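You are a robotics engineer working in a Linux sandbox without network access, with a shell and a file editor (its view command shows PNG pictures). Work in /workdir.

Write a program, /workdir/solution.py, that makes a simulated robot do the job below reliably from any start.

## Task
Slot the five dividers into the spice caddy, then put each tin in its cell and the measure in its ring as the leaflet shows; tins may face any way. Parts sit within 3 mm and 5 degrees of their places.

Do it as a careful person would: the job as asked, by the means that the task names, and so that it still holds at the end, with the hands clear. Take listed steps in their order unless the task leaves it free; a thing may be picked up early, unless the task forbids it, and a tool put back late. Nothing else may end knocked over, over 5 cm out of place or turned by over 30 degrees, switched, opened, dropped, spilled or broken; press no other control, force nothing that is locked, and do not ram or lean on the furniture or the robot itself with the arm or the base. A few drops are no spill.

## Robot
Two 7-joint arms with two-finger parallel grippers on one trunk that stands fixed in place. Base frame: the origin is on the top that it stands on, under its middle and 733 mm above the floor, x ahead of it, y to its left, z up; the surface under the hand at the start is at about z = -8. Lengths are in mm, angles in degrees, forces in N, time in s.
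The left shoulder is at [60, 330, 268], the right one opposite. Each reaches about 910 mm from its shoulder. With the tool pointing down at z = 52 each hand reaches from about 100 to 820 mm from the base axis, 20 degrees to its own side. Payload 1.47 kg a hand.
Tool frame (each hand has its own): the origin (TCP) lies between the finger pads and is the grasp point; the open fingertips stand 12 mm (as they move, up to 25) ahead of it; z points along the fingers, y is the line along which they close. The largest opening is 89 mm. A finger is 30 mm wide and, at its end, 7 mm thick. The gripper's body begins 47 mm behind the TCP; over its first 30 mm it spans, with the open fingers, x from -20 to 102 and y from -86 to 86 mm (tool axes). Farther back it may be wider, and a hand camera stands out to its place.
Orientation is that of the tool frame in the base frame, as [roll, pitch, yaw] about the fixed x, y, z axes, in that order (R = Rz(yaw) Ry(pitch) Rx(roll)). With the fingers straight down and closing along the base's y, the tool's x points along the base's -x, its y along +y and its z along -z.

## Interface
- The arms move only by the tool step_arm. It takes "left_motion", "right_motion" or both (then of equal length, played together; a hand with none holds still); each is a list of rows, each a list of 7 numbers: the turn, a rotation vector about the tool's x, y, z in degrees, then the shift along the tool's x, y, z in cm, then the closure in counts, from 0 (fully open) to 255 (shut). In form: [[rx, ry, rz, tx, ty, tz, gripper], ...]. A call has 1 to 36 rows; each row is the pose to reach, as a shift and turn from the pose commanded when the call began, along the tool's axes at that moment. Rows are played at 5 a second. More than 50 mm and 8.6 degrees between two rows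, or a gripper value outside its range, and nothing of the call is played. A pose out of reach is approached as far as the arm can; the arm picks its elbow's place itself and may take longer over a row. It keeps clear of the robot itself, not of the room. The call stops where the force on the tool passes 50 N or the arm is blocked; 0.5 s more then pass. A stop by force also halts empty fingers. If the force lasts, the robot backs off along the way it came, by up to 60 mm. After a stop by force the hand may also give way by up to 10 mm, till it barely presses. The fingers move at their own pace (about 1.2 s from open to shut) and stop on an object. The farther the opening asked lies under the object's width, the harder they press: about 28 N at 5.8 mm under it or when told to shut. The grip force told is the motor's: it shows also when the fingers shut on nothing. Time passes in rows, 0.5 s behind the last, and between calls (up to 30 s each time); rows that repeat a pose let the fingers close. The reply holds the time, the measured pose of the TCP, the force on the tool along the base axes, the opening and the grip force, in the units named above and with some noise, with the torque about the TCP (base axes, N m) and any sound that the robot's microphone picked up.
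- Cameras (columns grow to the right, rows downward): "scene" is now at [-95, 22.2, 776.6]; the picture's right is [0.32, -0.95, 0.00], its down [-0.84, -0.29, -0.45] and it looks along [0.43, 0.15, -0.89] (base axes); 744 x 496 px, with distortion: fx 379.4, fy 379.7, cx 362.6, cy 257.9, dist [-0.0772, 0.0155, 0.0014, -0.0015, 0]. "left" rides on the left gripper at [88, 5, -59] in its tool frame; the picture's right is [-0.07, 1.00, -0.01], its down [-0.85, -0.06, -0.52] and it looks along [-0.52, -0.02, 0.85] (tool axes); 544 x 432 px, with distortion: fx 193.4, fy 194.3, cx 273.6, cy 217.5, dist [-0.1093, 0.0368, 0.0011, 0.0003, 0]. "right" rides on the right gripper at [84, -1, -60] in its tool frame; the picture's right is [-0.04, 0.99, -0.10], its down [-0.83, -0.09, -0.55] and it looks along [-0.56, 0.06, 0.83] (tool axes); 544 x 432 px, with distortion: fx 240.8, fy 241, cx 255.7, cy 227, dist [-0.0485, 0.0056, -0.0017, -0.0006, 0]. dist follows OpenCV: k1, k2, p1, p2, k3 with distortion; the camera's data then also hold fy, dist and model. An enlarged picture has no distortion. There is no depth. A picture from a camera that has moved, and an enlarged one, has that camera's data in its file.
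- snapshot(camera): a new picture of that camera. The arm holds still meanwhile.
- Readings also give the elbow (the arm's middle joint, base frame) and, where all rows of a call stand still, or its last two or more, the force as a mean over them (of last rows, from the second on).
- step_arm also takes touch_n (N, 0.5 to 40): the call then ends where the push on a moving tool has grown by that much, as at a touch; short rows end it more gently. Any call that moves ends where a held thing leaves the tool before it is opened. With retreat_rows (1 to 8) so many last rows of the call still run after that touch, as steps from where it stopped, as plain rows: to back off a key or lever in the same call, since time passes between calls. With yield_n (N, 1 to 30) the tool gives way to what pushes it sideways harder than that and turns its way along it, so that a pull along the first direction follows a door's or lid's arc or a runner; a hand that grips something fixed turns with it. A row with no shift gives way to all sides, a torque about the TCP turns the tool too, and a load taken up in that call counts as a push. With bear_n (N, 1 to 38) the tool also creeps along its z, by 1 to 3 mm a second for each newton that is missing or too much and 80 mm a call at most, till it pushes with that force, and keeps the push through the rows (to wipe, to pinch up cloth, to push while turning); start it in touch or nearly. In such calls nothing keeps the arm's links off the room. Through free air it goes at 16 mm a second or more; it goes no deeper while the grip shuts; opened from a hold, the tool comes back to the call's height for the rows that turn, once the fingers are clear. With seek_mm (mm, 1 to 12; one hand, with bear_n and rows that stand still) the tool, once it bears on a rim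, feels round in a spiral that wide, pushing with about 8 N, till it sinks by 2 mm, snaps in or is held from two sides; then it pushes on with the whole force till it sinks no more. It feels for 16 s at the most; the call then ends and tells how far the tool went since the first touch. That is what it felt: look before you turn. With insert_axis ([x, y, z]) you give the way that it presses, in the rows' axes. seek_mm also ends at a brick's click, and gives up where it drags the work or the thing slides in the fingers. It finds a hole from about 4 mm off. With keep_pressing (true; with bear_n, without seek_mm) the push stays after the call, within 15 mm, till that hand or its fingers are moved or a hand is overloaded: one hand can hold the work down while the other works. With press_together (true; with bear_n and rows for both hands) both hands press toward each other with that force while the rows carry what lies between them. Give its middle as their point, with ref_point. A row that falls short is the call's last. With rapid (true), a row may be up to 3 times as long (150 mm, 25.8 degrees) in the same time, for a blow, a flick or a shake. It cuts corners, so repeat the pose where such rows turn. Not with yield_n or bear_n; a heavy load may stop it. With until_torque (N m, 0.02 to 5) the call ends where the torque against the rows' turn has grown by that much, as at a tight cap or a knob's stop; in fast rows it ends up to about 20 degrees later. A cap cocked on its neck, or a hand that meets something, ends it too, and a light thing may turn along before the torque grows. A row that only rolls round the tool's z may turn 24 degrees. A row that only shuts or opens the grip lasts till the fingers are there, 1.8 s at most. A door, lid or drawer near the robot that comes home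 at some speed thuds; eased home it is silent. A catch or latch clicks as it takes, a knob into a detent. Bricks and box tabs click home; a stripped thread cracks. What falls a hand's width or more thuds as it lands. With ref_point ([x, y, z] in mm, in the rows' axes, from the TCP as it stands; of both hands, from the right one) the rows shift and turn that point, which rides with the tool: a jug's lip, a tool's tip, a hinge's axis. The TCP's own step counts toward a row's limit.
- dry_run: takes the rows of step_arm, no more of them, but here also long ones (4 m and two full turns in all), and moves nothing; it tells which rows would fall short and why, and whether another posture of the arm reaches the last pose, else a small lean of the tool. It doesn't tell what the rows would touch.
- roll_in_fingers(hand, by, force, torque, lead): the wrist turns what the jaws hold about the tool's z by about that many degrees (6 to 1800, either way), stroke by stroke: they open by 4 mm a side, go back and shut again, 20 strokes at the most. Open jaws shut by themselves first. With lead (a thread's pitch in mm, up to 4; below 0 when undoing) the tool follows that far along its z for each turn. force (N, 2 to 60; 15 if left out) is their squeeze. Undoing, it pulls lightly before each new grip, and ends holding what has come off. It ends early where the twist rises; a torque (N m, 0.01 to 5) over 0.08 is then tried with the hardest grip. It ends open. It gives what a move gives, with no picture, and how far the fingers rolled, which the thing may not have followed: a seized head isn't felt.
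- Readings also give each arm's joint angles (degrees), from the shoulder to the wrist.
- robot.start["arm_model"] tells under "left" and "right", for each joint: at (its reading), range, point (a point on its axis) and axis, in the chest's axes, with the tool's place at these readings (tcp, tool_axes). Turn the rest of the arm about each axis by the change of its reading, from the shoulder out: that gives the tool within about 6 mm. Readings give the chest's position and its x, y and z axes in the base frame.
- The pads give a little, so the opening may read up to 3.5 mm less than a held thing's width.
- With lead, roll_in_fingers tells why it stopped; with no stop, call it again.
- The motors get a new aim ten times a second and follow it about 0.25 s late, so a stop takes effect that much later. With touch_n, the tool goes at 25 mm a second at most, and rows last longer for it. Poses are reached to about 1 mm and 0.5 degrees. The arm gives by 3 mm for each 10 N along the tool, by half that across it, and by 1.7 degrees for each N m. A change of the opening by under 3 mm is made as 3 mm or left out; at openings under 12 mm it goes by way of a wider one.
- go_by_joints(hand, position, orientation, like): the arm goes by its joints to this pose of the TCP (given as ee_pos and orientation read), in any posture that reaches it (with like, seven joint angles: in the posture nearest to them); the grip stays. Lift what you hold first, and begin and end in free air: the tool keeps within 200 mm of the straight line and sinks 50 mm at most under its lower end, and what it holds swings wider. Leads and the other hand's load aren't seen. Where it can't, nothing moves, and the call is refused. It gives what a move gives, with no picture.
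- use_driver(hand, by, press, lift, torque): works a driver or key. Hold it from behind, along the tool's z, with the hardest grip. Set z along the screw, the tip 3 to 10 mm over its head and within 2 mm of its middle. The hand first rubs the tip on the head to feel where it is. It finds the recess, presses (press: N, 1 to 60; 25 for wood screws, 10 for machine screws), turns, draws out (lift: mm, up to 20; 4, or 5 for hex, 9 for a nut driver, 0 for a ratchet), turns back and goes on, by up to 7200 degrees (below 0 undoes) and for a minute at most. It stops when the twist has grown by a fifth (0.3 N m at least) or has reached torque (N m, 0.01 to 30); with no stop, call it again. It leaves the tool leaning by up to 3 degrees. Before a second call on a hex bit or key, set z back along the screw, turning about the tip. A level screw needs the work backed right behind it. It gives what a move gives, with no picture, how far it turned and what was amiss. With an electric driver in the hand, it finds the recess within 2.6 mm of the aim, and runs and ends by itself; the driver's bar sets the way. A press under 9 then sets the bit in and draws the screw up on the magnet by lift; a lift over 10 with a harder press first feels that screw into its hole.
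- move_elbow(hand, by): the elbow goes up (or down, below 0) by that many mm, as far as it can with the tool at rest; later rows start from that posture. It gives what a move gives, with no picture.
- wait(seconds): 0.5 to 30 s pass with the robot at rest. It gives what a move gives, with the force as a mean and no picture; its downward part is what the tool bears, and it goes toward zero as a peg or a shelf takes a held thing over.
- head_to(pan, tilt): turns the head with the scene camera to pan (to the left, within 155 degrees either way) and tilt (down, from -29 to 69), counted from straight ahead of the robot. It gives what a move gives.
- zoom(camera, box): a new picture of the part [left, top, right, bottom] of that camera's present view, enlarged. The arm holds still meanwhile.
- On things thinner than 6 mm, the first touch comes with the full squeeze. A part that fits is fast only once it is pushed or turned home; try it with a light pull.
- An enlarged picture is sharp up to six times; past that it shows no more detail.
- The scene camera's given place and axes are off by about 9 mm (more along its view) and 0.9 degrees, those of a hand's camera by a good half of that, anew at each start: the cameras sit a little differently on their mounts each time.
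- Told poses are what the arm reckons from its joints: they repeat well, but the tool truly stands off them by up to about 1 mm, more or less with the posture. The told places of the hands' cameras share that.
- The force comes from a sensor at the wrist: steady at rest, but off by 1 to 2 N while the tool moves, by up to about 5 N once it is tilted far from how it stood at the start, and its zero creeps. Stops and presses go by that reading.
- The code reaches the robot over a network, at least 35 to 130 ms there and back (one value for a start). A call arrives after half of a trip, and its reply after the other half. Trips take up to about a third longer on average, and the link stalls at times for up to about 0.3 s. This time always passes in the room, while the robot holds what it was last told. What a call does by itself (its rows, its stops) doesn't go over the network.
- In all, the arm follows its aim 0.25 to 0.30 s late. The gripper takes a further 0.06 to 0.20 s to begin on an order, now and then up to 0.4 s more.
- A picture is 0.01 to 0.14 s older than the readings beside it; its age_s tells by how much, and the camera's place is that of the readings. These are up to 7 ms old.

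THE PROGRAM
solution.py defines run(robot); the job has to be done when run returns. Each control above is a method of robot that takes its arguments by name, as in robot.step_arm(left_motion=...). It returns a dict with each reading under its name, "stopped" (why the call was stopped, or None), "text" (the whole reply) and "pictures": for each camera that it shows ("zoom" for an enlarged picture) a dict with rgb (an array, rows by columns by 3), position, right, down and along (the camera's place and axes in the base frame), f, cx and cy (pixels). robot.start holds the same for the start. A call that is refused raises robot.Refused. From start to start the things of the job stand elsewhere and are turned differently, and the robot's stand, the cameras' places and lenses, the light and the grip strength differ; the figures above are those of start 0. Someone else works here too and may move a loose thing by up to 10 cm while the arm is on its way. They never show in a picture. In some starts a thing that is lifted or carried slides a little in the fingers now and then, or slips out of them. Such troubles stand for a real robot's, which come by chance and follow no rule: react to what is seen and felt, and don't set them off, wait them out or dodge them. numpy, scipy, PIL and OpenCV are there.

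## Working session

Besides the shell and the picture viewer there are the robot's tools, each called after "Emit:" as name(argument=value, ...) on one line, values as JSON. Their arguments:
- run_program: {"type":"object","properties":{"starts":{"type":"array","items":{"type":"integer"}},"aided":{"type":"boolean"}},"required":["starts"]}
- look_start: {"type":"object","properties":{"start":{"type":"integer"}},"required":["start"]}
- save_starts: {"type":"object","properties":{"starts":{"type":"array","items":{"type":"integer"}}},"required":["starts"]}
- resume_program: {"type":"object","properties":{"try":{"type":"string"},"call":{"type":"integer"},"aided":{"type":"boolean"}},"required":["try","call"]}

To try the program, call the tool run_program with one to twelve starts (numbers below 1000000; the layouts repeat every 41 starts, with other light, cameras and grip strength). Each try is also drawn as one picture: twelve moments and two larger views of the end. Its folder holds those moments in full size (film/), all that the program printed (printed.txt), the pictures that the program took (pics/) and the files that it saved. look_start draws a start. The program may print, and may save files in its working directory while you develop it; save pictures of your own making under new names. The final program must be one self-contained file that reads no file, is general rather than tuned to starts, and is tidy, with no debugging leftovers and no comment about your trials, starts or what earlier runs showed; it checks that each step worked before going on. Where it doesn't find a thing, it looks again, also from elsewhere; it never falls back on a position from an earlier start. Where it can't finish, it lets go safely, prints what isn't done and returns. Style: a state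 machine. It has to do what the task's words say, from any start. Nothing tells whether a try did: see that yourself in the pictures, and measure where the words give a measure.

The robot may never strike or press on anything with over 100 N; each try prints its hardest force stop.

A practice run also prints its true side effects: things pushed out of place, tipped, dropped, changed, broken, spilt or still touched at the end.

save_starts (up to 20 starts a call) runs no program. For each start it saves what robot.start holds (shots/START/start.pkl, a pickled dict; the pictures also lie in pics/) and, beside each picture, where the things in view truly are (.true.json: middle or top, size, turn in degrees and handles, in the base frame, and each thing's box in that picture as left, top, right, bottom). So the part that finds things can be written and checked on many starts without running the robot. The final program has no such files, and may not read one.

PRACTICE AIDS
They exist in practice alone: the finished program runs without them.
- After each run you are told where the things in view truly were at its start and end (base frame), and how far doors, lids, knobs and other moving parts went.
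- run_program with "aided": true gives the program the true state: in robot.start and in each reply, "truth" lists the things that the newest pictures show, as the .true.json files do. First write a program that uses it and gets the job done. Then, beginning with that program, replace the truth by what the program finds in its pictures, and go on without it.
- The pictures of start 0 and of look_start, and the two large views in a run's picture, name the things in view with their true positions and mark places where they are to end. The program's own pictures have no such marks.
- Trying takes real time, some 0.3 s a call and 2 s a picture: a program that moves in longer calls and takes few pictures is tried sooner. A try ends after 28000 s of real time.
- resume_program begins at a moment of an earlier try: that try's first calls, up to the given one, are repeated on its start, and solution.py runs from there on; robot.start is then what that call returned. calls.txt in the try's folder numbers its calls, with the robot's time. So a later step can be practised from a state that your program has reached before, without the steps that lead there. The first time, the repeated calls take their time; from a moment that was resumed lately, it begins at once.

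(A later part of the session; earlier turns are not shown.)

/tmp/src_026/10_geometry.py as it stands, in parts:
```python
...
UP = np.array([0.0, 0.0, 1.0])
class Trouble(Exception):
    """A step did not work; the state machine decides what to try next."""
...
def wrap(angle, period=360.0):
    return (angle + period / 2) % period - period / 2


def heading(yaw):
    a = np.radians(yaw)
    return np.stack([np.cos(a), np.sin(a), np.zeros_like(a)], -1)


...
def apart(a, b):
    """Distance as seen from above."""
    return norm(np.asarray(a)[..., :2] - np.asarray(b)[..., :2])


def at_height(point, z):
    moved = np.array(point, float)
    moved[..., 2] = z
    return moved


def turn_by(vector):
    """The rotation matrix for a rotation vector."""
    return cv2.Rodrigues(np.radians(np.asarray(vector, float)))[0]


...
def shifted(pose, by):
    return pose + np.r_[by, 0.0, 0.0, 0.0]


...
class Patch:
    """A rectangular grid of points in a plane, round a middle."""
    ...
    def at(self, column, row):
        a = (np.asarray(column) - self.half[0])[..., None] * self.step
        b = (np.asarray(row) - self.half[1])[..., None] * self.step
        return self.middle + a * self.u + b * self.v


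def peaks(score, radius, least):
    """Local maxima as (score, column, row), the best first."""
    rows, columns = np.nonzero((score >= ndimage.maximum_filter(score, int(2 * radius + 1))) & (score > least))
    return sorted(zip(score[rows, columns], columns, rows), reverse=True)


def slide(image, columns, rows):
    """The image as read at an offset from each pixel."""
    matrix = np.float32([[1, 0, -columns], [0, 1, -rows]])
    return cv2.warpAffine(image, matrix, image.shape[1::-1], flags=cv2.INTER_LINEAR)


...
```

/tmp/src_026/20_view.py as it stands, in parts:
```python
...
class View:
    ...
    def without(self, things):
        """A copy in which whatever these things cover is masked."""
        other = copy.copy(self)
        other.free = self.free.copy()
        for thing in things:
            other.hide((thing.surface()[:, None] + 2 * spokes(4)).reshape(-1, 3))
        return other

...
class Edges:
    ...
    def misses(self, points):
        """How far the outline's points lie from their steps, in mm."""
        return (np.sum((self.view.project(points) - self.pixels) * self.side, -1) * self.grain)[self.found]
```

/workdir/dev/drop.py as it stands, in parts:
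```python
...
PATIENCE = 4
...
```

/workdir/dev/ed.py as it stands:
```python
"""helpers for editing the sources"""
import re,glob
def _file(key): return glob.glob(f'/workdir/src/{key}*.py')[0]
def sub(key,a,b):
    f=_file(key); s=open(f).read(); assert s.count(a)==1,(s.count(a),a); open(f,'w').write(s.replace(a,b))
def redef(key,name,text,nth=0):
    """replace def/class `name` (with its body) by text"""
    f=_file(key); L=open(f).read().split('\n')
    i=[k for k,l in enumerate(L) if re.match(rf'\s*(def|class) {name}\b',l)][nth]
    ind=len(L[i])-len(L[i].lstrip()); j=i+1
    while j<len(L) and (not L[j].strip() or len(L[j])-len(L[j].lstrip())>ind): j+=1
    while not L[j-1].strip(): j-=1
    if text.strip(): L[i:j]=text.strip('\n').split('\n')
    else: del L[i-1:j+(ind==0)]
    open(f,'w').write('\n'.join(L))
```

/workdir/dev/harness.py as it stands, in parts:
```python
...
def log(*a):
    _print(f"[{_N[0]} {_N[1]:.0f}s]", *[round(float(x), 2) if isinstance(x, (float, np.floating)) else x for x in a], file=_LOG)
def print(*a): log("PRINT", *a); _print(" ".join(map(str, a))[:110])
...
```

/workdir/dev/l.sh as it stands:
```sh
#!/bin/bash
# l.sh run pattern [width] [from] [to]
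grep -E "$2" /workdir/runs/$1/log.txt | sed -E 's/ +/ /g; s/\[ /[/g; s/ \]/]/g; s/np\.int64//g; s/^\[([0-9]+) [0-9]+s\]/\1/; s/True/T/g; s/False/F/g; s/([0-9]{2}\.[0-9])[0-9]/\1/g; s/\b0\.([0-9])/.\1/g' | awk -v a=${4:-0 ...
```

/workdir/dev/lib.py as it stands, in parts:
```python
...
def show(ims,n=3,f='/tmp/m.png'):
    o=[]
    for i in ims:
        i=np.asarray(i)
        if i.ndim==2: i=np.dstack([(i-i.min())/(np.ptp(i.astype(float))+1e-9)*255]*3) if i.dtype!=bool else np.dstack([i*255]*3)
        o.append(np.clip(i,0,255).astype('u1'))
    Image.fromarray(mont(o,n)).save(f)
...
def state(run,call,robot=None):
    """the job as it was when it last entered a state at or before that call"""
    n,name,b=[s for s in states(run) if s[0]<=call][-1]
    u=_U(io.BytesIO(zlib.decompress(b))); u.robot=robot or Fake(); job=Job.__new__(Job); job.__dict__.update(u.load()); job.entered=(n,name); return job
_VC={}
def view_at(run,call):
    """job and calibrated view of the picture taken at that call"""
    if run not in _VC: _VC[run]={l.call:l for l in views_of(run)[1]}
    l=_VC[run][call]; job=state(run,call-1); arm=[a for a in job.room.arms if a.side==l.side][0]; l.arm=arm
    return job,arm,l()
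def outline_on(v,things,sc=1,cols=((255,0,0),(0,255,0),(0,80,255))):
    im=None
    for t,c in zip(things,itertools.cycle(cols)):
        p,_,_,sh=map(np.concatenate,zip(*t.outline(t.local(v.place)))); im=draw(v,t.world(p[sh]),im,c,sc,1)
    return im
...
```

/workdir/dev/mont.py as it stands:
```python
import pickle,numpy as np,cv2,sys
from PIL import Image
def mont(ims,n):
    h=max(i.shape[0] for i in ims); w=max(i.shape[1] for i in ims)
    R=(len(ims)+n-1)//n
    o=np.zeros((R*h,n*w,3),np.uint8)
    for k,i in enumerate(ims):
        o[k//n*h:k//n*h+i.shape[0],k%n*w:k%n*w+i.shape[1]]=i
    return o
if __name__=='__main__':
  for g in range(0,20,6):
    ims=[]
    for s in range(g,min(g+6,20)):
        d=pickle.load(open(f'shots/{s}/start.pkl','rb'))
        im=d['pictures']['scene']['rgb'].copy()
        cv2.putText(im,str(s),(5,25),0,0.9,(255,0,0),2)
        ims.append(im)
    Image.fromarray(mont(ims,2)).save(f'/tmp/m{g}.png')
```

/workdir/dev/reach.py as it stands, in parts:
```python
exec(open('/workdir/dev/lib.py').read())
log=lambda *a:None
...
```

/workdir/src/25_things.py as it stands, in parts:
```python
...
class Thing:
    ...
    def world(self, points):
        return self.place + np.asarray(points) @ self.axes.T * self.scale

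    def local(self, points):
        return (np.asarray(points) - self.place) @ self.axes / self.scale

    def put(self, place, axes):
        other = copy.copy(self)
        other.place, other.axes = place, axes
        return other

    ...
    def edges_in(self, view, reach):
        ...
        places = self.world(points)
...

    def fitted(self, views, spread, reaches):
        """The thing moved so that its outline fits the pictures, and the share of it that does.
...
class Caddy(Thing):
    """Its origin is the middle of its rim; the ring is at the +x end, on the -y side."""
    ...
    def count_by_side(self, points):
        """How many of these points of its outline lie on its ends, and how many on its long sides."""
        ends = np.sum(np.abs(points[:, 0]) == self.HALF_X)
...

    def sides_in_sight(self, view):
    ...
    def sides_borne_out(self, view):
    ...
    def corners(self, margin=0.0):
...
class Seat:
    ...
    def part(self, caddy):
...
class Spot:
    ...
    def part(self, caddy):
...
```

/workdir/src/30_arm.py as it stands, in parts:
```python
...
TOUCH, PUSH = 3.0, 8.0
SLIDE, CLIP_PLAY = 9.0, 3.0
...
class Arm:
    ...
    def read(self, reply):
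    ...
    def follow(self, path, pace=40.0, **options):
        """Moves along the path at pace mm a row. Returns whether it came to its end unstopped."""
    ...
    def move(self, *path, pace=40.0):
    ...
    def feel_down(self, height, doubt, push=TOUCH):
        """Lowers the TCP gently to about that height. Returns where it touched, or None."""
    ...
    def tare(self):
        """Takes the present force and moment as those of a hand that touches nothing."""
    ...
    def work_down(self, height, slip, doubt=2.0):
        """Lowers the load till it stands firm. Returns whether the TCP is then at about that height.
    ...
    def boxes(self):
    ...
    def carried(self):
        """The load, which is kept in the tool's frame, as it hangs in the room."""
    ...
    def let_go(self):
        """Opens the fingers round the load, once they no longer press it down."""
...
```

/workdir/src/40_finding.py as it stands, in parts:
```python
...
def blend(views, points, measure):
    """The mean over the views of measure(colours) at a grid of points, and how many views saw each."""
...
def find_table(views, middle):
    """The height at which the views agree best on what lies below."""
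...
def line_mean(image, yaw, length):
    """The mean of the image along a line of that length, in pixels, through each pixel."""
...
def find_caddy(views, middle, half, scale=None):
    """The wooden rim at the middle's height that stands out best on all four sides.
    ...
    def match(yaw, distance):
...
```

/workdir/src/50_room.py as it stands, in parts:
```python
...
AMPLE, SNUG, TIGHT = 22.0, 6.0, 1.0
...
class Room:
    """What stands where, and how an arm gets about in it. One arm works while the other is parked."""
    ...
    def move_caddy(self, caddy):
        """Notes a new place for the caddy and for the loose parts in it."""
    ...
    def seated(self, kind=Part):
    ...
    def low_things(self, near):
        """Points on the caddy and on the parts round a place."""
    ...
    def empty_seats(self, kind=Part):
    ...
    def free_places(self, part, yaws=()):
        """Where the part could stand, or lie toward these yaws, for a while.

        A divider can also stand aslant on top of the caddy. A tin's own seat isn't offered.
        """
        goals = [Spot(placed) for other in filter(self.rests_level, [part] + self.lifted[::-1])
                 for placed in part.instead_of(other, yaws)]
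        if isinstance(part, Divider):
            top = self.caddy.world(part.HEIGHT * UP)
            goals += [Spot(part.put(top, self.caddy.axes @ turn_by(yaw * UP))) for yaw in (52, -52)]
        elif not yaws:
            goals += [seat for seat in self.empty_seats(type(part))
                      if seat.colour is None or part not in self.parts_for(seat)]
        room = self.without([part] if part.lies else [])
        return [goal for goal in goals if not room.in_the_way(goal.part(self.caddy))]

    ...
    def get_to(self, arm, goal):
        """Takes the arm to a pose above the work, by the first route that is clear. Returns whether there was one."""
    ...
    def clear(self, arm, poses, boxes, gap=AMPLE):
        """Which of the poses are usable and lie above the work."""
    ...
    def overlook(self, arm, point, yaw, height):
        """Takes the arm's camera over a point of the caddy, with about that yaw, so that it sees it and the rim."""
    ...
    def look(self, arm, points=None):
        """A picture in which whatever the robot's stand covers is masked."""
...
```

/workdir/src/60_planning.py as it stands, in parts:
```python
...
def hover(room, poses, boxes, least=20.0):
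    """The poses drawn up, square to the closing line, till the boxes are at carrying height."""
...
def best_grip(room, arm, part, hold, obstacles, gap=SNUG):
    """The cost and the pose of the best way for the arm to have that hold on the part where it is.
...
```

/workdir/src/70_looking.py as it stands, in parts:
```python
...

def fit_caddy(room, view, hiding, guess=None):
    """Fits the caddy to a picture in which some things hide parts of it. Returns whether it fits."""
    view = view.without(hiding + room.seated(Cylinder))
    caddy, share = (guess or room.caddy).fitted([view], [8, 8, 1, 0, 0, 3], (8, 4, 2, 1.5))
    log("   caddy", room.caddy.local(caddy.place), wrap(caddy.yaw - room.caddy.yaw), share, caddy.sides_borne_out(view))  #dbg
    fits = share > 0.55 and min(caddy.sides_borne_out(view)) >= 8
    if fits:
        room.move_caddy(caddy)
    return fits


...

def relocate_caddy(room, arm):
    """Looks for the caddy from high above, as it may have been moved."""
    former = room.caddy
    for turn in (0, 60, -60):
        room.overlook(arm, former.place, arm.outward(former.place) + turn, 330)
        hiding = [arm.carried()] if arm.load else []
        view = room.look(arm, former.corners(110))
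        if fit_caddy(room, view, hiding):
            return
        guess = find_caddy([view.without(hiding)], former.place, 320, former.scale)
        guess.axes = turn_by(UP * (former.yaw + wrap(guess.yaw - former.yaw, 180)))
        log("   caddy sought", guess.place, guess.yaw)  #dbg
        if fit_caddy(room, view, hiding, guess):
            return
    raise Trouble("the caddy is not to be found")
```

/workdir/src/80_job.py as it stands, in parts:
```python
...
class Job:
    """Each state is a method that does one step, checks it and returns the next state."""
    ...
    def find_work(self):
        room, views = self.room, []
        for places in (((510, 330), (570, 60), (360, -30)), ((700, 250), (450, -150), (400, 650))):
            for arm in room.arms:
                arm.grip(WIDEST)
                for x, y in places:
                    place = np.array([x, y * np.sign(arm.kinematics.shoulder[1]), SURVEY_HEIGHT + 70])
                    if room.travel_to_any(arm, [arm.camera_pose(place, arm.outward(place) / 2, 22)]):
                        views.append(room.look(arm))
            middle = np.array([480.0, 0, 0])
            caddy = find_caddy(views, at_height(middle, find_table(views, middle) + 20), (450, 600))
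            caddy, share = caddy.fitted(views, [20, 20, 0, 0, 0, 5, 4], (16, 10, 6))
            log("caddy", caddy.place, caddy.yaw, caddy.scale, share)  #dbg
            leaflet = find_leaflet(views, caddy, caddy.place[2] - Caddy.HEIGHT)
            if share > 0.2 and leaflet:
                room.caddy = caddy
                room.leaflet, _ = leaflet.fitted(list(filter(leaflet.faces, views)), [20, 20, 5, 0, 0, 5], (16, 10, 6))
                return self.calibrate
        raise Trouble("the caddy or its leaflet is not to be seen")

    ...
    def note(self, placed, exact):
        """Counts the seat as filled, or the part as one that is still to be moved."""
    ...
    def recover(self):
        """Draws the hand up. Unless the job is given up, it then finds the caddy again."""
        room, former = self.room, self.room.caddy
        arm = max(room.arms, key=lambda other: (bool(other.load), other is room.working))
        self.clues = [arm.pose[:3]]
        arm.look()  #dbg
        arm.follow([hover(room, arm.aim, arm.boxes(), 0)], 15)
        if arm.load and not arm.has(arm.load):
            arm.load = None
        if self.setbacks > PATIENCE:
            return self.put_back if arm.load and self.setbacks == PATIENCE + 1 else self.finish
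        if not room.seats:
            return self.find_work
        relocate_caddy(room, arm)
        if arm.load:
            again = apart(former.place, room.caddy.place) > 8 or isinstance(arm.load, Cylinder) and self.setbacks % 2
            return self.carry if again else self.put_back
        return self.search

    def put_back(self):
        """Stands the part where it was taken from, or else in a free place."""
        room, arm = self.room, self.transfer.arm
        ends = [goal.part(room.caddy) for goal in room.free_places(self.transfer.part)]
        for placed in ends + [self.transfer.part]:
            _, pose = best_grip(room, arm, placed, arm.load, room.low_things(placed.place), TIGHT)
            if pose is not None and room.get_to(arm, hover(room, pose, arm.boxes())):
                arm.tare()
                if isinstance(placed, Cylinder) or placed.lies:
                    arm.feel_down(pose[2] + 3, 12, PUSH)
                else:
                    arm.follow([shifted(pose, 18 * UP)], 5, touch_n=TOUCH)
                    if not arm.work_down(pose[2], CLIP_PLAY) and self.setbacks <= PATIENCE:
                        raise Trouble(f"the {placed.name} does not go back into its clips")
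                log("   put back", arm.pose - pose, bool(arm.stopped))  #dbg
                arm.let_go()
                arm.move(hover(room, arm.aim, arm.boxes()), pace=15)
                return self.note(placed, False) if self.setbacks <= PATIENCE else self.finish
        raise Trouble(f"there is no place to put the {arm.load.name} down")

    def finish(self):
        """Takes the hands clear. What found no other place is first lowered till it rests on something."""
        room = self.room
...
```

View /tmp/m.png

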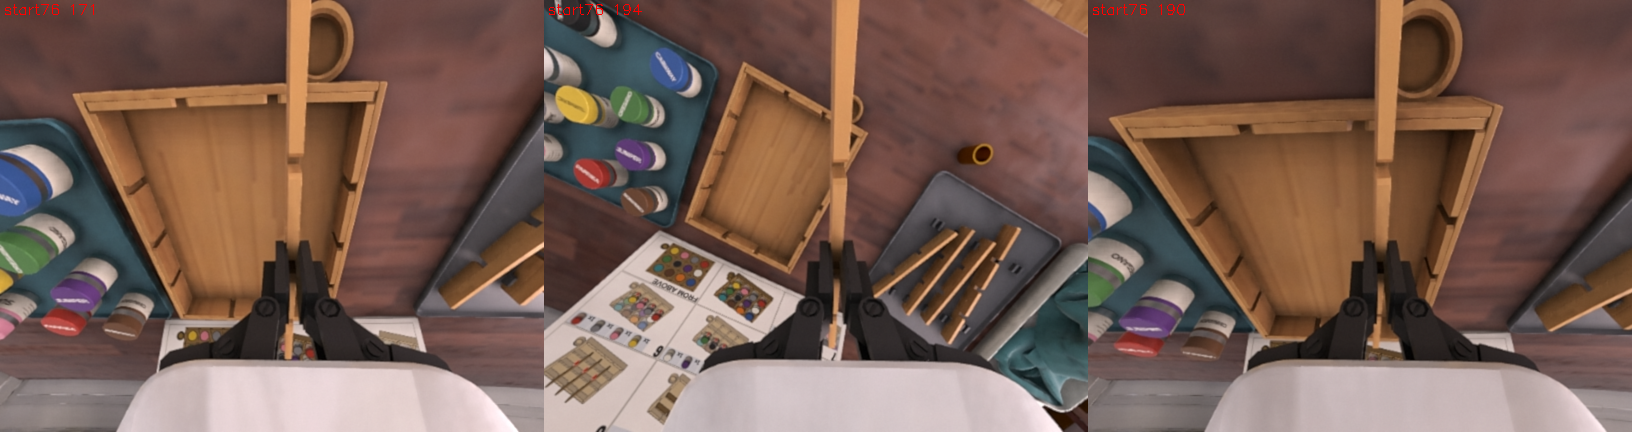

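```bash
cd /workdir && cat > /tmp/e.py <<'E'
exec(open('/workdir/dev/ed.py').read())
redef('80','put_back','''
    def put_back(self):
        """Stands the part in the first free place that takes it, or else leaves it where it was taken from."""
        room, arm, origin = self.room, self.transfer.arm, self.transfer.part
        for placed in [goal.part(room.caddy) for goal in room.free_places(origin)] + [origin]:
            _, pose = best_grip(room, arm, placed, arm.load, room.low_things(placed.place), TIGHT)
            if pose is None or not room.get_to(arm, hover(room, pose, arm.boxes())):
                continue
            arm.tare()
            if isinstance(placed, Cylinder) or placed.lies:
                stands = arm.feel_down(pose[2] + 3, 12, PUSH) is not None
            else:
                arm.follow([shifted(pose, 18 * UP)], 5, touch_n=TOUCH)
                stands = arm.work_down(pose[2], CLIP_PLAY)
            log("   put back", stands, arm.pose - pose, bool(arm.stopped))  #dbg
            if stands or placed is origin:
                arm.let_go()
            arm.move(hover(room, arm.aim, arm.boxes()), pace=15)
            if not arm.load:
                return self.note(placed, False) if self.setbacks <= PATIENCE else self.finish
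        raise Trouble(f"there is no place to put the {arm.load.name} down")
''')
sub('50','''filter(self.rests_level, [part] + self.lifted[::-1])''','''filter(self.rests_level, dict.fromkeys([part] + self.lifted[::-1]))''')
E
python3 /tmp/e.py; cat dev/build.py dev/harness.py dev/only_dividers.py dev/drop.py
```

```text
# build.py [final] [run:call] [extra.py ...]
import glob,sys,pickle,base64
s=''.join(open(f).read() for f in sorted(glob.glob('/workdir/src/*.py')))
if 'final' in sys.argv: s=''.join(l for l in s.splitlines(True) if '#dbg' not in l).rstrip()+'\n'
else:
    blob=None
    for a in sys.argv[1:]:
        if ':' in a:
            run,call=a.split(':'); f=open(f'/workdir/runs/{run}/states.pkl','rb')
            while True:
                try: n,name,b=pickle.load(f)
                except EOFError: break
                if n==int(call) and blob is None: blob=(n,name,base64.b85encode(b).decode()); print('resume at',n,name,len(b))
            assert blob
        else: s+=open(a).read()
    s+=f'\n_RESUME={blob!r}\n'+open('/workdir/dev/harness.py').read()
compile(s,'solution.py','exec')
open('/workdir/solution.py','w').write(s); print(len(s.splitlines()),'lines')


# ---- development harness
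import pickle as _pickle, os as _os, sys as _sys, traceback as _tb, io as _io, zlib as _zlib, base64 as _b64
np.set_printoptions(precision=2, suppress=True, linewidth=220)
_LOG = open("log.txt", "w", buffering=1); _N = [0, 0.0]; _ST = open("states.pkl", "wb"); _print = print
def log(*a):
    _print(f"[{_N[0]} {_N[1]:.0f}s]", *[round(float(x), 2) if isinstance(x, (float, np.floating)) else x for x in a], file=_LOG)
def print(*a): log("PRINT", *a); _print(" ".join(map(str, a))[:110])
class _P(_pickle.Pickler):
    def persistent_id(s, o):
        if isinstance(o, (type, type(log))) and globals().get(o.__name__) is o: return ("c", o.__name__)
        if isinstance(o, _Recorder): return ("r", 0)
        if isinstance(o, np.ndarray) and o.dtype == np.float32 and o.size > 1e5: return ("z", o.shape)
class _U(_pickle.Unpickler):
    def persistent_load(s, p): return globals()[p[1]] if p[0] == "c" else s.robot if p[0] == "r" else np.zeros(p[1], np.float32)
def _enter(job, state):
    global _RESUME
    if _RESUME:
        u = _U(_io.BytesIO(_zlib.decompress(_b64.b85decode(_RESUME[2])))); u.robot = job.robot; old = u.load()
        for new, o in zip([job.room] + job.room.arms, [old["room"]] + old["room"].arms): o.__dict__ = {**new.__dict__, **o.__dict__}
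        job.__dict__.update(old); _N[0] = _RESUME[0]; state = getattr(job, _RESUME[1]); _RESUME = None
        open("first.txt", "w").write(str(_N[0]))
    b = _io.BytesIO(); _P(b).dump(job.__dict__); _pickle.dump((_N[0], state.__name__, _zlib.compress(b.getvalue())), _ST); _ST.flush()
    log(state.__name__, __import__("resource").getrusage(0).ru_maxrss // 1024 if state.__name__ in ("calibrate", "search", "identify", "finish") else "")
    return state
class _Recorder:
    def __init__(s, robot):
        s._r = robot; s.start = robot.start; s.Refused = robot.Refused; s._f = open("rec.pkl", "wb"); s._dump("start", {}, robot.start)
    def _dump(s, name, kw, r):
        if isinstance(r, dict):
            r = dict(r); r["pictures"] = {k: {a: (b if a != "rgb" else 0) for a, b in p.items()} for k, p in r.get("pictures", {}).items()}
        _pickle.dump((name, kw, r), s._f); s._f.flush()
    def __getattr__(s, name):
        f = getattr(s._r, name)
        def call(**kw):
            try: r = f(**kw)
            except s.Refused as e:
                s._dump(name, kw, str(e)); log("REFUSED", name, e); raise
            _N[0] += 1; _N[1] = r.get("t", _N[1]); s._dump(name, kw, r); s.last = r
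            for k in r:
                if "sound" in k or "hear" in k: log("  SOUND", k, r[k])
            return r
        return call
_run = run
def run(robot):
    t0 = _os.times()
    try:
        if _RESUME:
            job = Job.__new__(Job); job.robot = _Recorder(robot)
            try: job.__init__(job.robot)
            except Exception: job.room = Room.__new__(Room); job.room.arms = []
            job.run()
        else: _run(_Recorder(robot))
    except Exception:
        log(_tb.format_exc()); _print("CRASH", _tb.format_exc()[-300:])
    t1 = _os.times(); log("real", t1.elapsed - t0.elapsed, "cpu", t1.user - t0.user)

_choose2 = Job.choose
def choose(self):
    left = self.room.empty_seats(Divider)
    self.bias = np.array([(0, 0), (-2.5, 1.0), (0, -2.0), (3.0, 0), (0, 0), (0, 0)][len(left)]) * (self.setbacks == 0)
    return _choose2(self) if left else self.finish
Job.choose = choose
_free = Room.free_places
Room.free_places = lambda *a: _free(*a)[-2:]
_slot = Job.slot_in
def slot_in(self):
    if self.setbacks == 0 and len(self.room.empty_seats(Divider)) in ():
        raise Trouble("practice")
    return _slot(self)
Job.slot_in = slot_in

_carry, _choose, _places = Job.carry, Job.choose, places_to_search
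PATIENCE = 4
def places_to_search(room): return itertools.islice(_places(room), 2)
def carry(self):
    t, room = self.transfer, self.room
    n = len(room.empty_seats())
    if not t.part.lies and getattr(self, "just", None) != n and n in (17, 14, 12, 10, 8, 6, 4, 2, 1):
        self.just = n; arm = t.arm
        rng = np.random.default_rng(int(abs(t.pick[0]) * 100)); phase = rng.choice(4)
        over = hover(room, t.place, arm.boxes())
        if phase == 0: arm.move(shifted(t.pick, rng.uniform(25, 80) * UP))
        elif phase == 1: room.travel(arm, over)
        else: room.travel(arm, shifted(arm.aim + (arm.unwound(over) - arm.aim) * rng.uniform(0.3, 0.95), 20 * UP))
        log("DROP", phase, t.part.name, arm.pose)
        arm.grip(t.hold.opening + 2); arm.grip(0)
        raise Trouble("dropped for practice")
    return _carry(self)
Job.carry = carry
```

```bash
cd /workdir && cat > dev/putback.py <<'E'
_slot, _choose2 = Job.slot_in, Job.choose
def slot_in(self):
    n = len(self.room.empty_seats(Divider))
    if n in (5, 2) and getattr(self, "just", None) != n:
        self.just = n
        raise Trouble("practice")
    return _slot(self)
Job.slot_in = slot_in
def choose(self):
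    return _choose2(self) if self.room.empty_seats(Divider) else self.finish
Job.choose = choose
_free = Room.free_places
Room.free_places = lambda room, *a: _free(room, *a)[-2 if len(room.empty_seats(Divider)) == 2 else 0:]
E
python3 dev/build.py dev/putback.py 037_start76:189
```

```text
resume at 189 recover 104835
2507 lines
```

Emit:
resume_program(try="037_start76", call=189)

```text
start 76: the program ran to its end; ended at 791 s after 303 calls; force stops 0; side effects: none; picture: runs/038_start76/film.png
truly, at the start (base frame, mm): bamboo spice caddy middle [603.0, -86.0, -157.0], turned -4.0 degrees; long caddy divider middle [504.0, -505.0, -158.0], turned -4.0 degrees; long caddy divider middle [504.0, -443.0, -158.0], turned 7.0 degrees; short caddy divider middle [496.0, -398.0, -158.0], turned -4.0 degrees; short caddy divider middle [499.0, -352.0, -158.0], turned -4.0 degrees; short caddy divider middle [489.0, -299.0, -158.0], turned -22.0 degrees; caraway tin middle [620.0, 173.0, -144.0], turned -126.0 degrees; cayenne tin middle [725.0, 344.0, -148.0], turned 38.0 degrees; cinnamon tin middle [412.0, 181.0, -144.0], turned 65.0 degrees; fennel tin middle [772.0, 200.0, -148.0], turned -152.0 degrees; garlic tin middle [555.0, 358.0, -144.0], turned -157.0 degrees; juniper tin middle [484.0, 201.0, -144.0], turned -95.0 degrees; nigella tin middle [635.0, 313.0, -144.0], turned -172.0 degrees; oregano tin middle [552.0, 219.0, -144.0], turned -15.0 degrees; paprika tin middle [427.0, 260.0, -144.0], turned -106.0 degrees; poppy tin middle [489.0, 380.0, -144.0], turned -55.0 degrees
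truly, at the end (base frame, mm): bamboo spice caddy middle [553.0, -9.0, -157.0], turned -4.0 degrees; long caddy divider middle [534.0, 21.0, -134.0], turned 48.0 degrees; long caddy divider middle [503.0, -439.0, -158.0], turned 7.0 degrees; short caddy divider middle [495.0, -395.0, -158.0], turned -4.0 degrees; short caddy divider middle [498.0, -349.0, -158.0], turned -4.0 degrees; short caddy divider middle [488.0, -296.0, -158.0], turned -22.0 degrees; caraway tin middle [620.0, 173.0, -144.0], turned -126.0 degrees; cayenne tin middle [725.0, 344.0, -148.0], turned 38.0 degrees; cinnamon tin middle [412.0, 181.0, -144.0], turned 65.0 degrees; fennel tin middle [772.0, 200.0, -148.0], turned -152.0 degrees; garlic tin middle [555.0, 358.0, -144.0], turned -157.0 degrees; juniper tin middle [484.0, 201.0, -144.0], turned -95.0 degrees; nigella tin middle [635.0, 313.0, -144.0], turned -172.0 degrees; oregano tin middle [552.0, 219.0, -144.0], turned -15.0 degrees; paprika tin middle [427.0, 260.0, -144.0], turned -106.0 degrees; poppy tin middle [489.0, 380.0, -144.0], turned -55.0 degrees
Giving up: the long divider did not go down into its place.
Not done: long divider 1, long divider 2, short divider 1, short divider 2, short divider 3, tin 1 of row 1, t
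```

```bash
cd /workdir && dev/l.sh 038_start76 "TROUBLE|PLAN|put back|close|grip|caddy|found|scanned|down|second" 190 | head -70
```

```text
194 caddy [0. 0. 0.] .0 .0 ((0), (0))
194 caddy sought [534.6 15.4 -137.1] -3.0
194 caddy [-53.1 92.2 .3] -.61 .62 ((51), (21))
197 caddy [-2.67 -.67 .05] 1.89 .44 ((6), (29))
200 caddy [-.22 3.78 .35] -.04 .58 ((44), (14))
201 TROUBLE practice
206 caddy [.11 3.9 -.09] .1 .61 ((44), (18))
217 put back F [2.56 -2.78 7.49 -.07 .31 -.3] F
226 put back T [.95 .84 -4.42 .05 .3 -.1] T
228 PLAN long divider long divider 1 right .9 T [533.9 22.1 -99.8 47.9 0. -0.] [536.1 53.1 -128.9 -4.05 0. -0.]
236 close [4.11 -3.02 -2.14] .09 .83
239 grip 6.3 6.22 [.08 -.32 -.21 -.2 .11 .1] [-.3 -.4 1.]
244 caddy [-5.5 1.58 -2.6] 1.94 .42 ((6), (35))
247 caddy [-.11 1.26 -.24] .07 .56 ((43), (14))
266 TROUBLE the long divider did not find its slot
271 caddy [-.04 -1.84 .13] -.1 .59 ((44), (17))
280 put back F [2.16 -2.68 11.3 -.07 .11 -.3] F
289 put back T [.33 .12 -.91 -.12 -.1 .1] T
291 PLAN long divider long divider 1 right .9 T [533.7 21.5 -99.9 47.9 0. -0.] [535.9 52.6 -129.0 -4.08 0. -0.]
299 close [-.28 -2.54 -1.33] .1 .79
302 grip 6.3 6.22 [-.31 .11 .37 -.1 -.1 -.1] [-.4 -.1 1.2]
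307 caddy [-6.14 2.15 -2.81] 1.98 .45 ((5), (32))
310 caddy [.08 .23 .01] .01 .56 ((44), (10))
330 TROUBLE the long divider did not find its slot
335 caddy [0. .68 .01] .01 .58 ((43), (20))
344 put back F [1.66 -1.38 10.2 .23 .21 -.1] F
353 put back T [.78 .39 -1.43 -.14 0. .1] T
355 PLAN long divider long divider 1 right .9 T [533.9 22.5 -99.9 47.9 0. -0.] [536.1 53.5 -129. -4.06 0. -0.]
363 close [1.5 -2.29 -4.01] .29 .81
366 grip 6.3 6.22 [.4 .15 -.27 .06 .01 .1] [-.3 -0. .2]
371 caddy [-4.68 1.27 -2.05] 1.96 .45 ((6), (31))
374 caddy [-.14 .93 -.07] .1 .56 ((43), (13))
394 TROUBLE the long divider did not find its slot
399 caddy [.08 -.7 -.04] -.12 .64 ((44), (21))
410 put back F [2.36 -3.48 8.39 -.17 .31 -.2] F
419 put back T [.63 .15 -3.72 -.11 -.1 .1] T
421 PLAN long divider long divider 1 right .9 T [533.8 22.7 -100.0 47.9 0. -0.] [536.0 53.7 -129.1 -4.09 0. -0.]
429 close [-1.31 -2.81 -1.63] .13 .78
432 grip 6.3 6.22 [-.21 .12 -.63 .07 -.03 -0.] [0. .1 .9]
437 caddy [-6.04 1.52 -3.] 1.84 .45 ((5), (34))
440 caddy [-.01 -.04 .11] -.03 .56 ((43), (15))
461 set_down 
466 TROUBLE the long divider did not go down into its place
466 PRINT Giving up: the long divider did not go down into its place.
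479 put back F [1.46 -5.08 8.49 .23 .31 .1] T
488 put back T [.55 -.01 -3.43 -.08 .2 0.] T
```

```bash
cd /workdir && sed -n '/^def find_caddy/,/^def find_leaflet/p' src/40_finding.py; sed -n '/^class Edges/,$p' src/20_view.py; cat > /tmp/a.py <<'E'
exec(open('/workdir/dev/lib.py').read())
ims=[]
for c in (194,197,200):
    job,arm,v=view_at('038_start76',c); room=job.room; v=v.without([arm.carried()])
    wrong=state('038_start76',201).room.caddy
    true=wrong.put(at_height([532.3,-7.6,0],wrong.place[2]),wrong.axes); t,s=true.fitted([v],[8,8,1,0,0,3],(8,4,2,1.5)); print(t.place,s,t.sides_borne_out(v),t.sides_in_sight(v))
    ims.append(outline_on(v,[wrong,t],1.3))
show(ims,3)
E
python3 /tmp/a.py
```

```text
def find_caddy(views, middle, half, scale=None):
    """The wooden rim at the middle's height that stands out best on all four sides.

    While its scale is unknown, the caddy is still empty and is known by its wooden floor too.
    """
    patch = Patch(middle, half, 4)
    wood = blend(views, patch.points, woodiness)[0]
    rim, floor, gap = wood, 1.0, 10
    if scale is None:
        rim, gap, scale = cv2.dilate(wood, np.ones((4, 4))), 20, 1.0
        floor = np.minimum(ndimage.minimum_filter(wood, 25) / 0.6, 1)
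    best = (-np.inf, None)
    for yaw in np.arange(0.0, 180.0, 3):
        sides = []
        for turn, reach, length in zip(range(0, 360, 90), [Caddy.HALF_X, Caddy.HALF_Y] * 2, [180, 235] * 2):
            outward = heading(yaw + turn)[:2] / patch.step
            outside = slide(wood, *(gap * outward))
            fall = np.tanh(8 * (rim - outside) / (rim + outside + 0.3))
            sides.append(slide(line_mean(fall, yaw + turn + 90, length / patch.step), *((reach * scale - 4) * outward)))
        _, score, _, pixel = cv2.minMaxLoc((np.min(sides, 0) + np.mean(sides, 0)) * floor)
        if score > best[0]:
            best = score, Caddy(patch.at(*pixel), turn_by(UP * yaw), scale)
    return best[1]


def with_ring_placed(caddy, views):
    """The caddy, or the caddy turned half round, whichever has a ring where it belongs."""
    def ring_contrast(candidate):
        circles = candidate.world(Caddy.RING + np.array([17.5, 24.5])[:, None, None] * spokes(40))
        circles = circles[:, candidate.local(circles[1])[:, 0] > Caddy.HALF_X + 12]
        total = 0.0
        for view in views:
            colours, seen = view.sample(circles)
            total += np.sum(np.tanh(-5 * np.diff(warm_lightness(colours), axis=0)) * seen.all(0))
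        log("ring", total)  #dbg
        return total

    return max(caddy, caddy.put(caddy.place, caddy.axes @ turn_by(UP * 180)), key=ring_contrast)


def paleness(colours):
    return np.sqrt(colours.min(-1))


def find_leaflet(views, caddy, table):
class Edges:
    """The steps that a picture shows next to the points of an outline.

    With a tone function, a step is a fall of that tone along the outward normal;
    without, it is any change of colour.
    """

    def __init__(self, view, points, normals, tangents, shown, reach, tone=None, least=0.08):
        self.view = view
        pixels = view.project(points)
        run = unit(view.project(points + 0.5 * tangents) - pixels)
        outward = (view.project(points + 0.5 * normals) - pixels) * 2
        side = np.stack([-run[:, 1], run[:, 0]], -1)
        stretch = np.sum(side * outward, -1)
        self.side = side * np.where(stretch < 0, -1, 1)[:, None]
        self.grain = np.maximum((points - view.place) @ view.axes[:, 2], 1.0) / view.focal[0]
        window = np.clip(reach * np.maximum(np.abs(stretch), 0.5 / self.grain), 2.0, 60.0)
        offsets = np.arange(-np.ceil(window.max()) - 3, np.ceil(window.max()) + 3.1, 0.5)
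        grid = (pixels[:, None, None] + offsets[:, None, None] * self.side[:, None, None]
                + np.arange(-2, 3)[:, None] * run[:, None, None]).astype(np.float32)
        grid = grid.reshape(len(points), -1, 2)
        colours = cv2.remap(view.rgb, grid, None, cv2.INTER_LINEAR).reshape(len(points), -1, 5, 3).mean(2)
        free = cv2.remap(view.free, grid, None, cv2.INTER_NEAREST).reshape(len(points), -1, 5).min(2)
        if tone:
            step = -ndimage.gaussian_filter1d(tone(colours), 1.6, axis=1, order=1) * 6
        else:
            step = norm(ndimage.gaussian_filter1d(log_colour(colours), 1.6, axis=1, order=1)) * 4
        step *= ndimage.minimum_filter1d(free, 9, axis=1)
        weight = np.clip(1 - 0.5 * (offsets / window[:, None]) ** 2, 0, 1) * (np.abs(offsets) <= window[:, None])
        rows = np.arange(len(points))[:, None]
        merit = step * weight * (step > least) * (step >= ndimage.maximum_filter1d(step, 3, axis=1))
        best = np.clip(np.argmax(merit, 1), 4, len(offsets) - 5)[:, None]
        near = best + np.arange(-4, 5)
        mass = norm(ndimage.gaussian_filter1d(colours, 1.0, axis=1, order=1))[rows, near] ** 2 + 1e-9
        self.pixels = pixels + (np.sum(mass * offsets[near], 1) / mass.sum(1))[:, None] * self.side
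        self.in_sight = shown & (free[:, len(offsets) // 2 - 4:len(offsets) // 2 + 5].min(1) > 0)
        self.found = self.in_sight & (merit.max(1) > 0)

    def misses(self, points):
        """How far the outline's points lie from their steps, in mm."""
        return (np.sum((self.view.project(points) - self.pixels) * self.side, -1) * self.grain)[self.found]


[ 531.88   -8.19 -136.66] 1.0 (np.int64(55), np.int64(60)) (np.int64(55), np.int64(62))
[ 531.52   -7.97 -137.12] 1.0 (np.int64(9), np.int64(65)) (np.int64(9), np.int64(66))
[ 531.64   -8.   -136.56] 1.0 (np.int64(47), np.int64(61)) (np.int64(49), np.int64(63))
```

View /tmp/m.png

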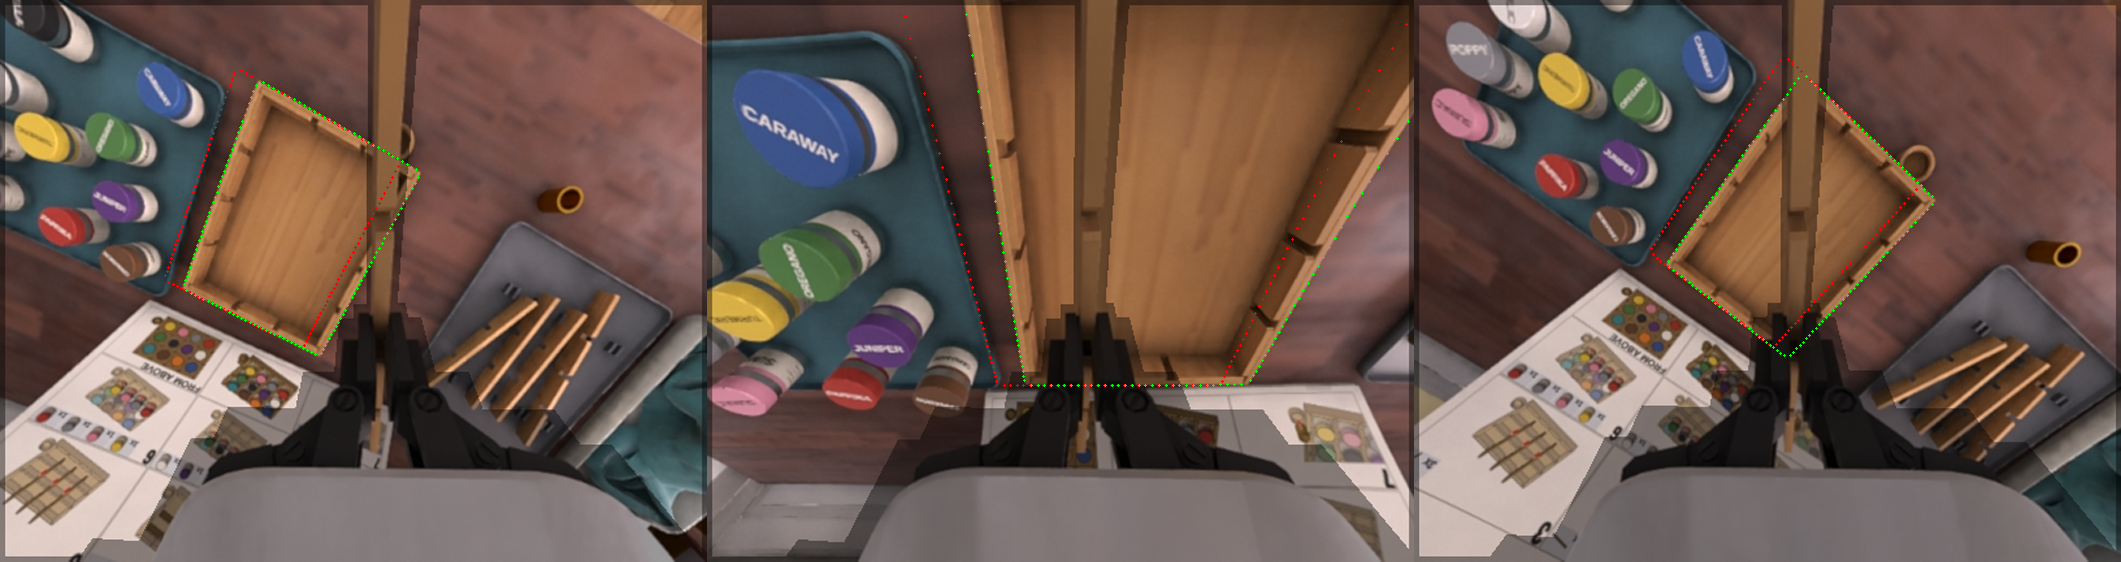

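```bash
cd /workdir && ls runs | tr '\n' ' '; df -h . | tail -1; grep -n "def woodiness" -A6 src/*.py; grep -n "def peaks" -A14 src/*.py; cat > dev/cadfits.py <<'E'
exec(open('/workdir/dev/lib.py').read())
log=lambda *a:None
def caddy_calls(run):
    for l in open(f'/workdir/runs/{run}/log.txt'):
        m=re.match(r'\[(\d+) \d+s\]    caddy \[(.*?)\] (\S+) (\S+) \(',l)
        if m: yield int(m[1]),float(m[4])
if __name__=='__main__':
  for run in sys.argv[1:]:
    R=[]
    for c,share in dict(caddy_calls(run)).items():
        if share>0.93 or share<.3: continue
        job,arm,v=view_at(run,c); room=job.room
        hide=[arm.carried()] if arm.load else [job.transfer.goal.part(room.caddy)] if job.entered[1]=='check' else []
        v=v.without(hide+room.seated(Cylinder)); cd,s=room.caddy.fitted([v],[8,8,1,0,0,3],(8,4,2,1.5))
        b,n=cd.sides_borne_out(v),cd.sides_in_sight(v)
        R.append((round(min(b[0]/max(n[0],1),b[1]/max(n[1],1)),2),c,job.entered[1],round(s,2),'%d/%d %d/%d'%(b[0],n[0],b[1],n[1]),round(float(apart(cd.place,room.caddy.place)),1)))
    R.sort(); print(run,len(R),[' '.join(map(str,r)) for r in R[:4]],flush=True); _VC.clear()
E
python3 dev/cadfits.py $(cd runs; ls -d 037_*) > /tmp/r1 2>&1 & python3 dev/cadfits.py $(cd runs; ls -d 033_*) > /tmp/r2 2>&1; wait; cat /tmp/r1 /tmp/r2
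```

```text
016_start0 016_start2 016_start7 017_start0 017_start2 017_start7 018_start0 019_start0 019_start1 019_start12 019_start13 019_start22 019_start29 019_start37 019_start4 019_start8 020_start12 020_start13 020_start22 020_start37 020_start4 020_start8 021_start10 021_start13 021_start22 021_start28 021_start37 021_start8 022_start11 022_start15 022_start20 022_start22 022_start32 022_start37 022_start38 022_start40 022_start5 023_start15 023_start20 023_start22 023_start37 023_start38 023_start40 024_start14 024_start32 024_start5 025_start11 025_start17 025_start18 025_start32 025_start5 026_start19 026_start21 026_start23 026_start24 026_start25 026_start26 027_start25 028_start25 029_start25 030_start25 031_start25 032_start25 033_start52 033_start55 033_start58 033_start59 033_start87 033_start88 034_start58 035_start58 036_start55 037_start68 037_start72 037_start74 037_start75 037_start76 037_start77 038_start76 /dev/vda        252G  5.8G   76G   8% /
src/40_finding.py:30:def woodiness(colours):
src/40_finding.py-31-    """Lightness, counted only where the colour is warm."""
src/40_finding.py-32-    red, blue = colours[..., 0], colours[..., 2]
src/40_finding.py-33-    return colours[..., :2].mean(-1) / 100 * np.clip((red - blue) / (red + blue + 10) / 0.2, 0, 1)
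src/40_finding.py-34-
src/40_finding.py-35-
src/40_finding.py-36-def line_mean(image, yaw, length):
src/10_geometry.py:119:def peaks(score, radius, least):
src/10_geometry.py-120-    """Local maxima as (score, column, row), the best first."""
src/10_geometry.py-121-    rows, columns = np.nonzero((score >= ndimage.maximum_filter(score, int(2 * radius + 1))) & (score > least))
src/10_geometry.py-122-    return sorted(zip(score[rows, columns], columns, rows), reverse=True)
src/10_geometry.py-123-
src/10_geometry.py-124-
src/10_geometry.py-125-def slide(image, columns, rows):
src/10_geometry.py-126-    """The image as read at an offset from each pixel."""
src/10_geometry.py-127-    matrix = np.float32([[1, 0, -columns], [0, 1, -rows]])
src/10_geometry.py-128-    return cv2.warpAffine(image, matrix, image.shape[1::-1], flags=cv2.INTER_LINEAR)
src/10_geometry.py-129-
src/10_geometry.py-130-
src/10_geometry.py-131-def blur(image, sigma):
src/10_geometry.py-132-    return cv2.GaussianBlur(image, (0, 0), sigma)
src/10_geometry.py-133-
037_start68 0 []
037_start72 0 []
037_start74 2 ['0.76 341 carry 0.87 44/44 45/59 0.7', '0.88 306 carry 0.93 64/64 58/66 0.5']
037_start75 0 []
037_start76 0 []
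037_start77 1 ['0.72 326 carry 0.86 41/43 23/32 0.7']
033_start52 0 []
033_start55 0 []
033_start58 0 []
033_start59 0 []
033_start87 0 []
033_start88 0 []
```

```bash
cd /workdir && for r in runs/02[3-9]* runs/03[0-6]*; do echo -n "$(basename $r): "; grep -E "\]    caddy \[" $r/log.txt | sed -E 's/^\[([0-9]+) .*\] (\S+) (\S+) \(.*/\3@\1/' | awk -F@ '$1<0.85' | sort | tr '\n' ' ' | cut -c1-160; echo; done | grep -v ": $" | grep .; grep -c "caddy sought" runs/0[23]*/log.txt | grep -v ":0"
```

```text
runs/038_start76/log.txt:1
```

```bash
cd /workdir && cat > /tmp/a.py <<'E'
import glob,re
for f in sorted(glob.glob('/workdir/runs/0[23]*/log.txt')):
    R=[];n=0
    for l in open(f):
        m=re.match(r'\[(\d+) \d+s\]\s{3,}caddy \[(.*?)\] (\S+) (\S+)',l)
        if m:
            n+=1; d=[float(x) for x in m[2].split()]; mv=(d[0]**2+d[1]**2)**.5
            if float(m[4])<.85 or mv>5: R.append('%s:%s(%d)'%(m[1],m[4],mv))
    if R: print(f.split('/')[-2],n,' '.join(R)[:200])
E
python3 /tmp/a.py; grep -h "sought" runs/0[123]*/log.txt | head
```

```text
037_start76 6 171:0.0(0) 194:0.0(0) 211:0.0(0) 226:0.0(0) 241:0.0(0) 256:0.0(0)
038_start76 16 194:0.0(0) 194:0.62(106) 197:0.44(2) 200:0.58(3) 206:0.61(3) 244:0.42(5) 247:0.56(1) 271:0.59(1) 307:0.45(6) 310:0.56(0) 335:0.58(0) 371:0.45(4) 374:0.56(0) 399:0.64(0) 437:0.45(6) 440:0.56(0)
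[194 298s]    caddy sought [ 534.63   15.4  -137.11] -3.0
```

```bash
cd /workdir && cat > /tmp/e.py <<'E'
exec(open('/workdir/dev/ed.py').read())
redef('40','find_caddy','''
def caddy_guesses(views, middle, half, scale=None):
    """Wooden rims at the middle's height, first those that stand out best on all four sides.

    While its scale is unknown, the caddy is still empty and is known by its wooden floor too.
    """
    patch = Patch(middle, half, 4)
    wood = blend(views, patch.points, woodiness)[0]
    rim, floor, gap = wood, 1.0, 10
    if scale is None:
        rim, gap, scale = cv2.dilate(wood, np.ones((4, 4))), 20, 1.0
        floor = np.minimum(ndimage.minimum_filter(wood, 25) / 0.6, 1)
    yaws, scores = np.arange(0.0, 180.0, 3), []
    for yaw in yaws:
        sides = []
        for turn, reach, length in zip(range(0, 360, 90), [Caddy.HALF_X, Caddy.HALF_Y] * 2, [180, 235] * 2):
            outward = heading(yaw + turn)[:2] / patch.step
            outside = slide(wood, *(gap * outward))
            fall = np.tanh(8 * (rim - outside) / (rim + outside + 0.3))
            along = line_mean(fall, yaw + turn + 90, length / patch.step)
            sides.append(slide(along, *((reach * scale - 4) * outward)))
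        scores.append((np.min(sides, 0) + np.mean(sides, 0)) * floor)
    best = yaws[np.argmax(scores, 0)]
    return [Caddy(patch.at(column, row), turn_by(UP * best[row, column]), scale)
            for _, column, row in peaks(np.max(scores, 0), 2, -np.inf)[:12]]
''')
sub('80','caddy = find_caddy(views, at_height(middle, find_table(views, middle) + 20), (450, 600))','caddy = caddy_guesses(views, at_height(middle, find_table(views, middle) + 20), (450, 600))[0]')
redef('25','sides_borne_out','''
    def borne_out(self, view):
        """Whether the picture shows an edge along most of what is in sight of its ends, and of its long sides."""
        points, edges = self.edges_in(view, 1.5)
        counts = self.count_by_side(points[edges.found][np.abs(edges.misses(self.world(points))) < 1])
        return all(count >= max(8, 0.6 * most) for count, most in zip(counts, self.sides_in_sight(view)))
''')
redef('70','fit_caddy','''
def fit_caddy(room, view, hiding, guesses=()):
    """Fits the caddy to a picture in which some things hide parts of it. Returns whether it fits."""
    view = view.without(hiding + room.seated(Cylinder))
    fits = [guess.fitted([view], [8, 8, 1, 0, 0, 3], (8, 4, 2, 1.5)) for guess in (room.caddy, *guesses)]
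    caddy, share = max(fits, key=lambda fit: fit[1])
    log("   caddy", room.caddy.local(caddy.place), wrap(caddy.yaw - room.caddy.yaw), share, (caddy.borne_out(view), len(guesses)))  #dbg
    if share < 0.72 or not caddy.borne_out(view):
        return False
    room.move_caddy(caddy.put(caddy.place, turn_by(UP * (room.caddy.yaw + wrap(caddy.yaw - room.caddy.yaw, 180)))))
    return True
''')
redef('70','relocate_caddy','''
def relocate_caddy(room, arm):
    """Looks for the caddy from high above, as it may have been moved."""
    former = room.caddy
    for turn in (0, 60, -60):
        room.overlook(arm, former.place, arm.outward(former.place) + turn, 330)
        view = room.look(arm, former.corners(110)).without([arm.carried()] if arm.load else [])
        if fit_caddy(room, view, [], caddy_guesses([view], former.place, 320, former.scale)):
            return
    raise Trouble("the caddy is not to be found")
''')
E
python3 /tmp/e.py; grep -n "sides_borne_out\|find_caddy" src/*.py; grep -n "def without" -A12 src/20_view.py
```

```text
41:    def without(self, things):
42-        """A copy in which whatever these things cover is masked."""
43-        other = copy.copy(self)
44-        other.free = self.free.copy()
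45-        for thing in things:
46-            other.hide((thing.surface()[:, None] + 2 * spokes(4)).reshape(-1, 3))
47-        return other
48-
49-    def sample(self, points):
50-        """The colours at points in space, and which of them are in plain sight."""
51-        pixels = self.project(points).astype(np.float32)
52-        shape = pixels.shape[:-1]
53-        pixels = pixels.reshape(shape[0], -1, 2)
```

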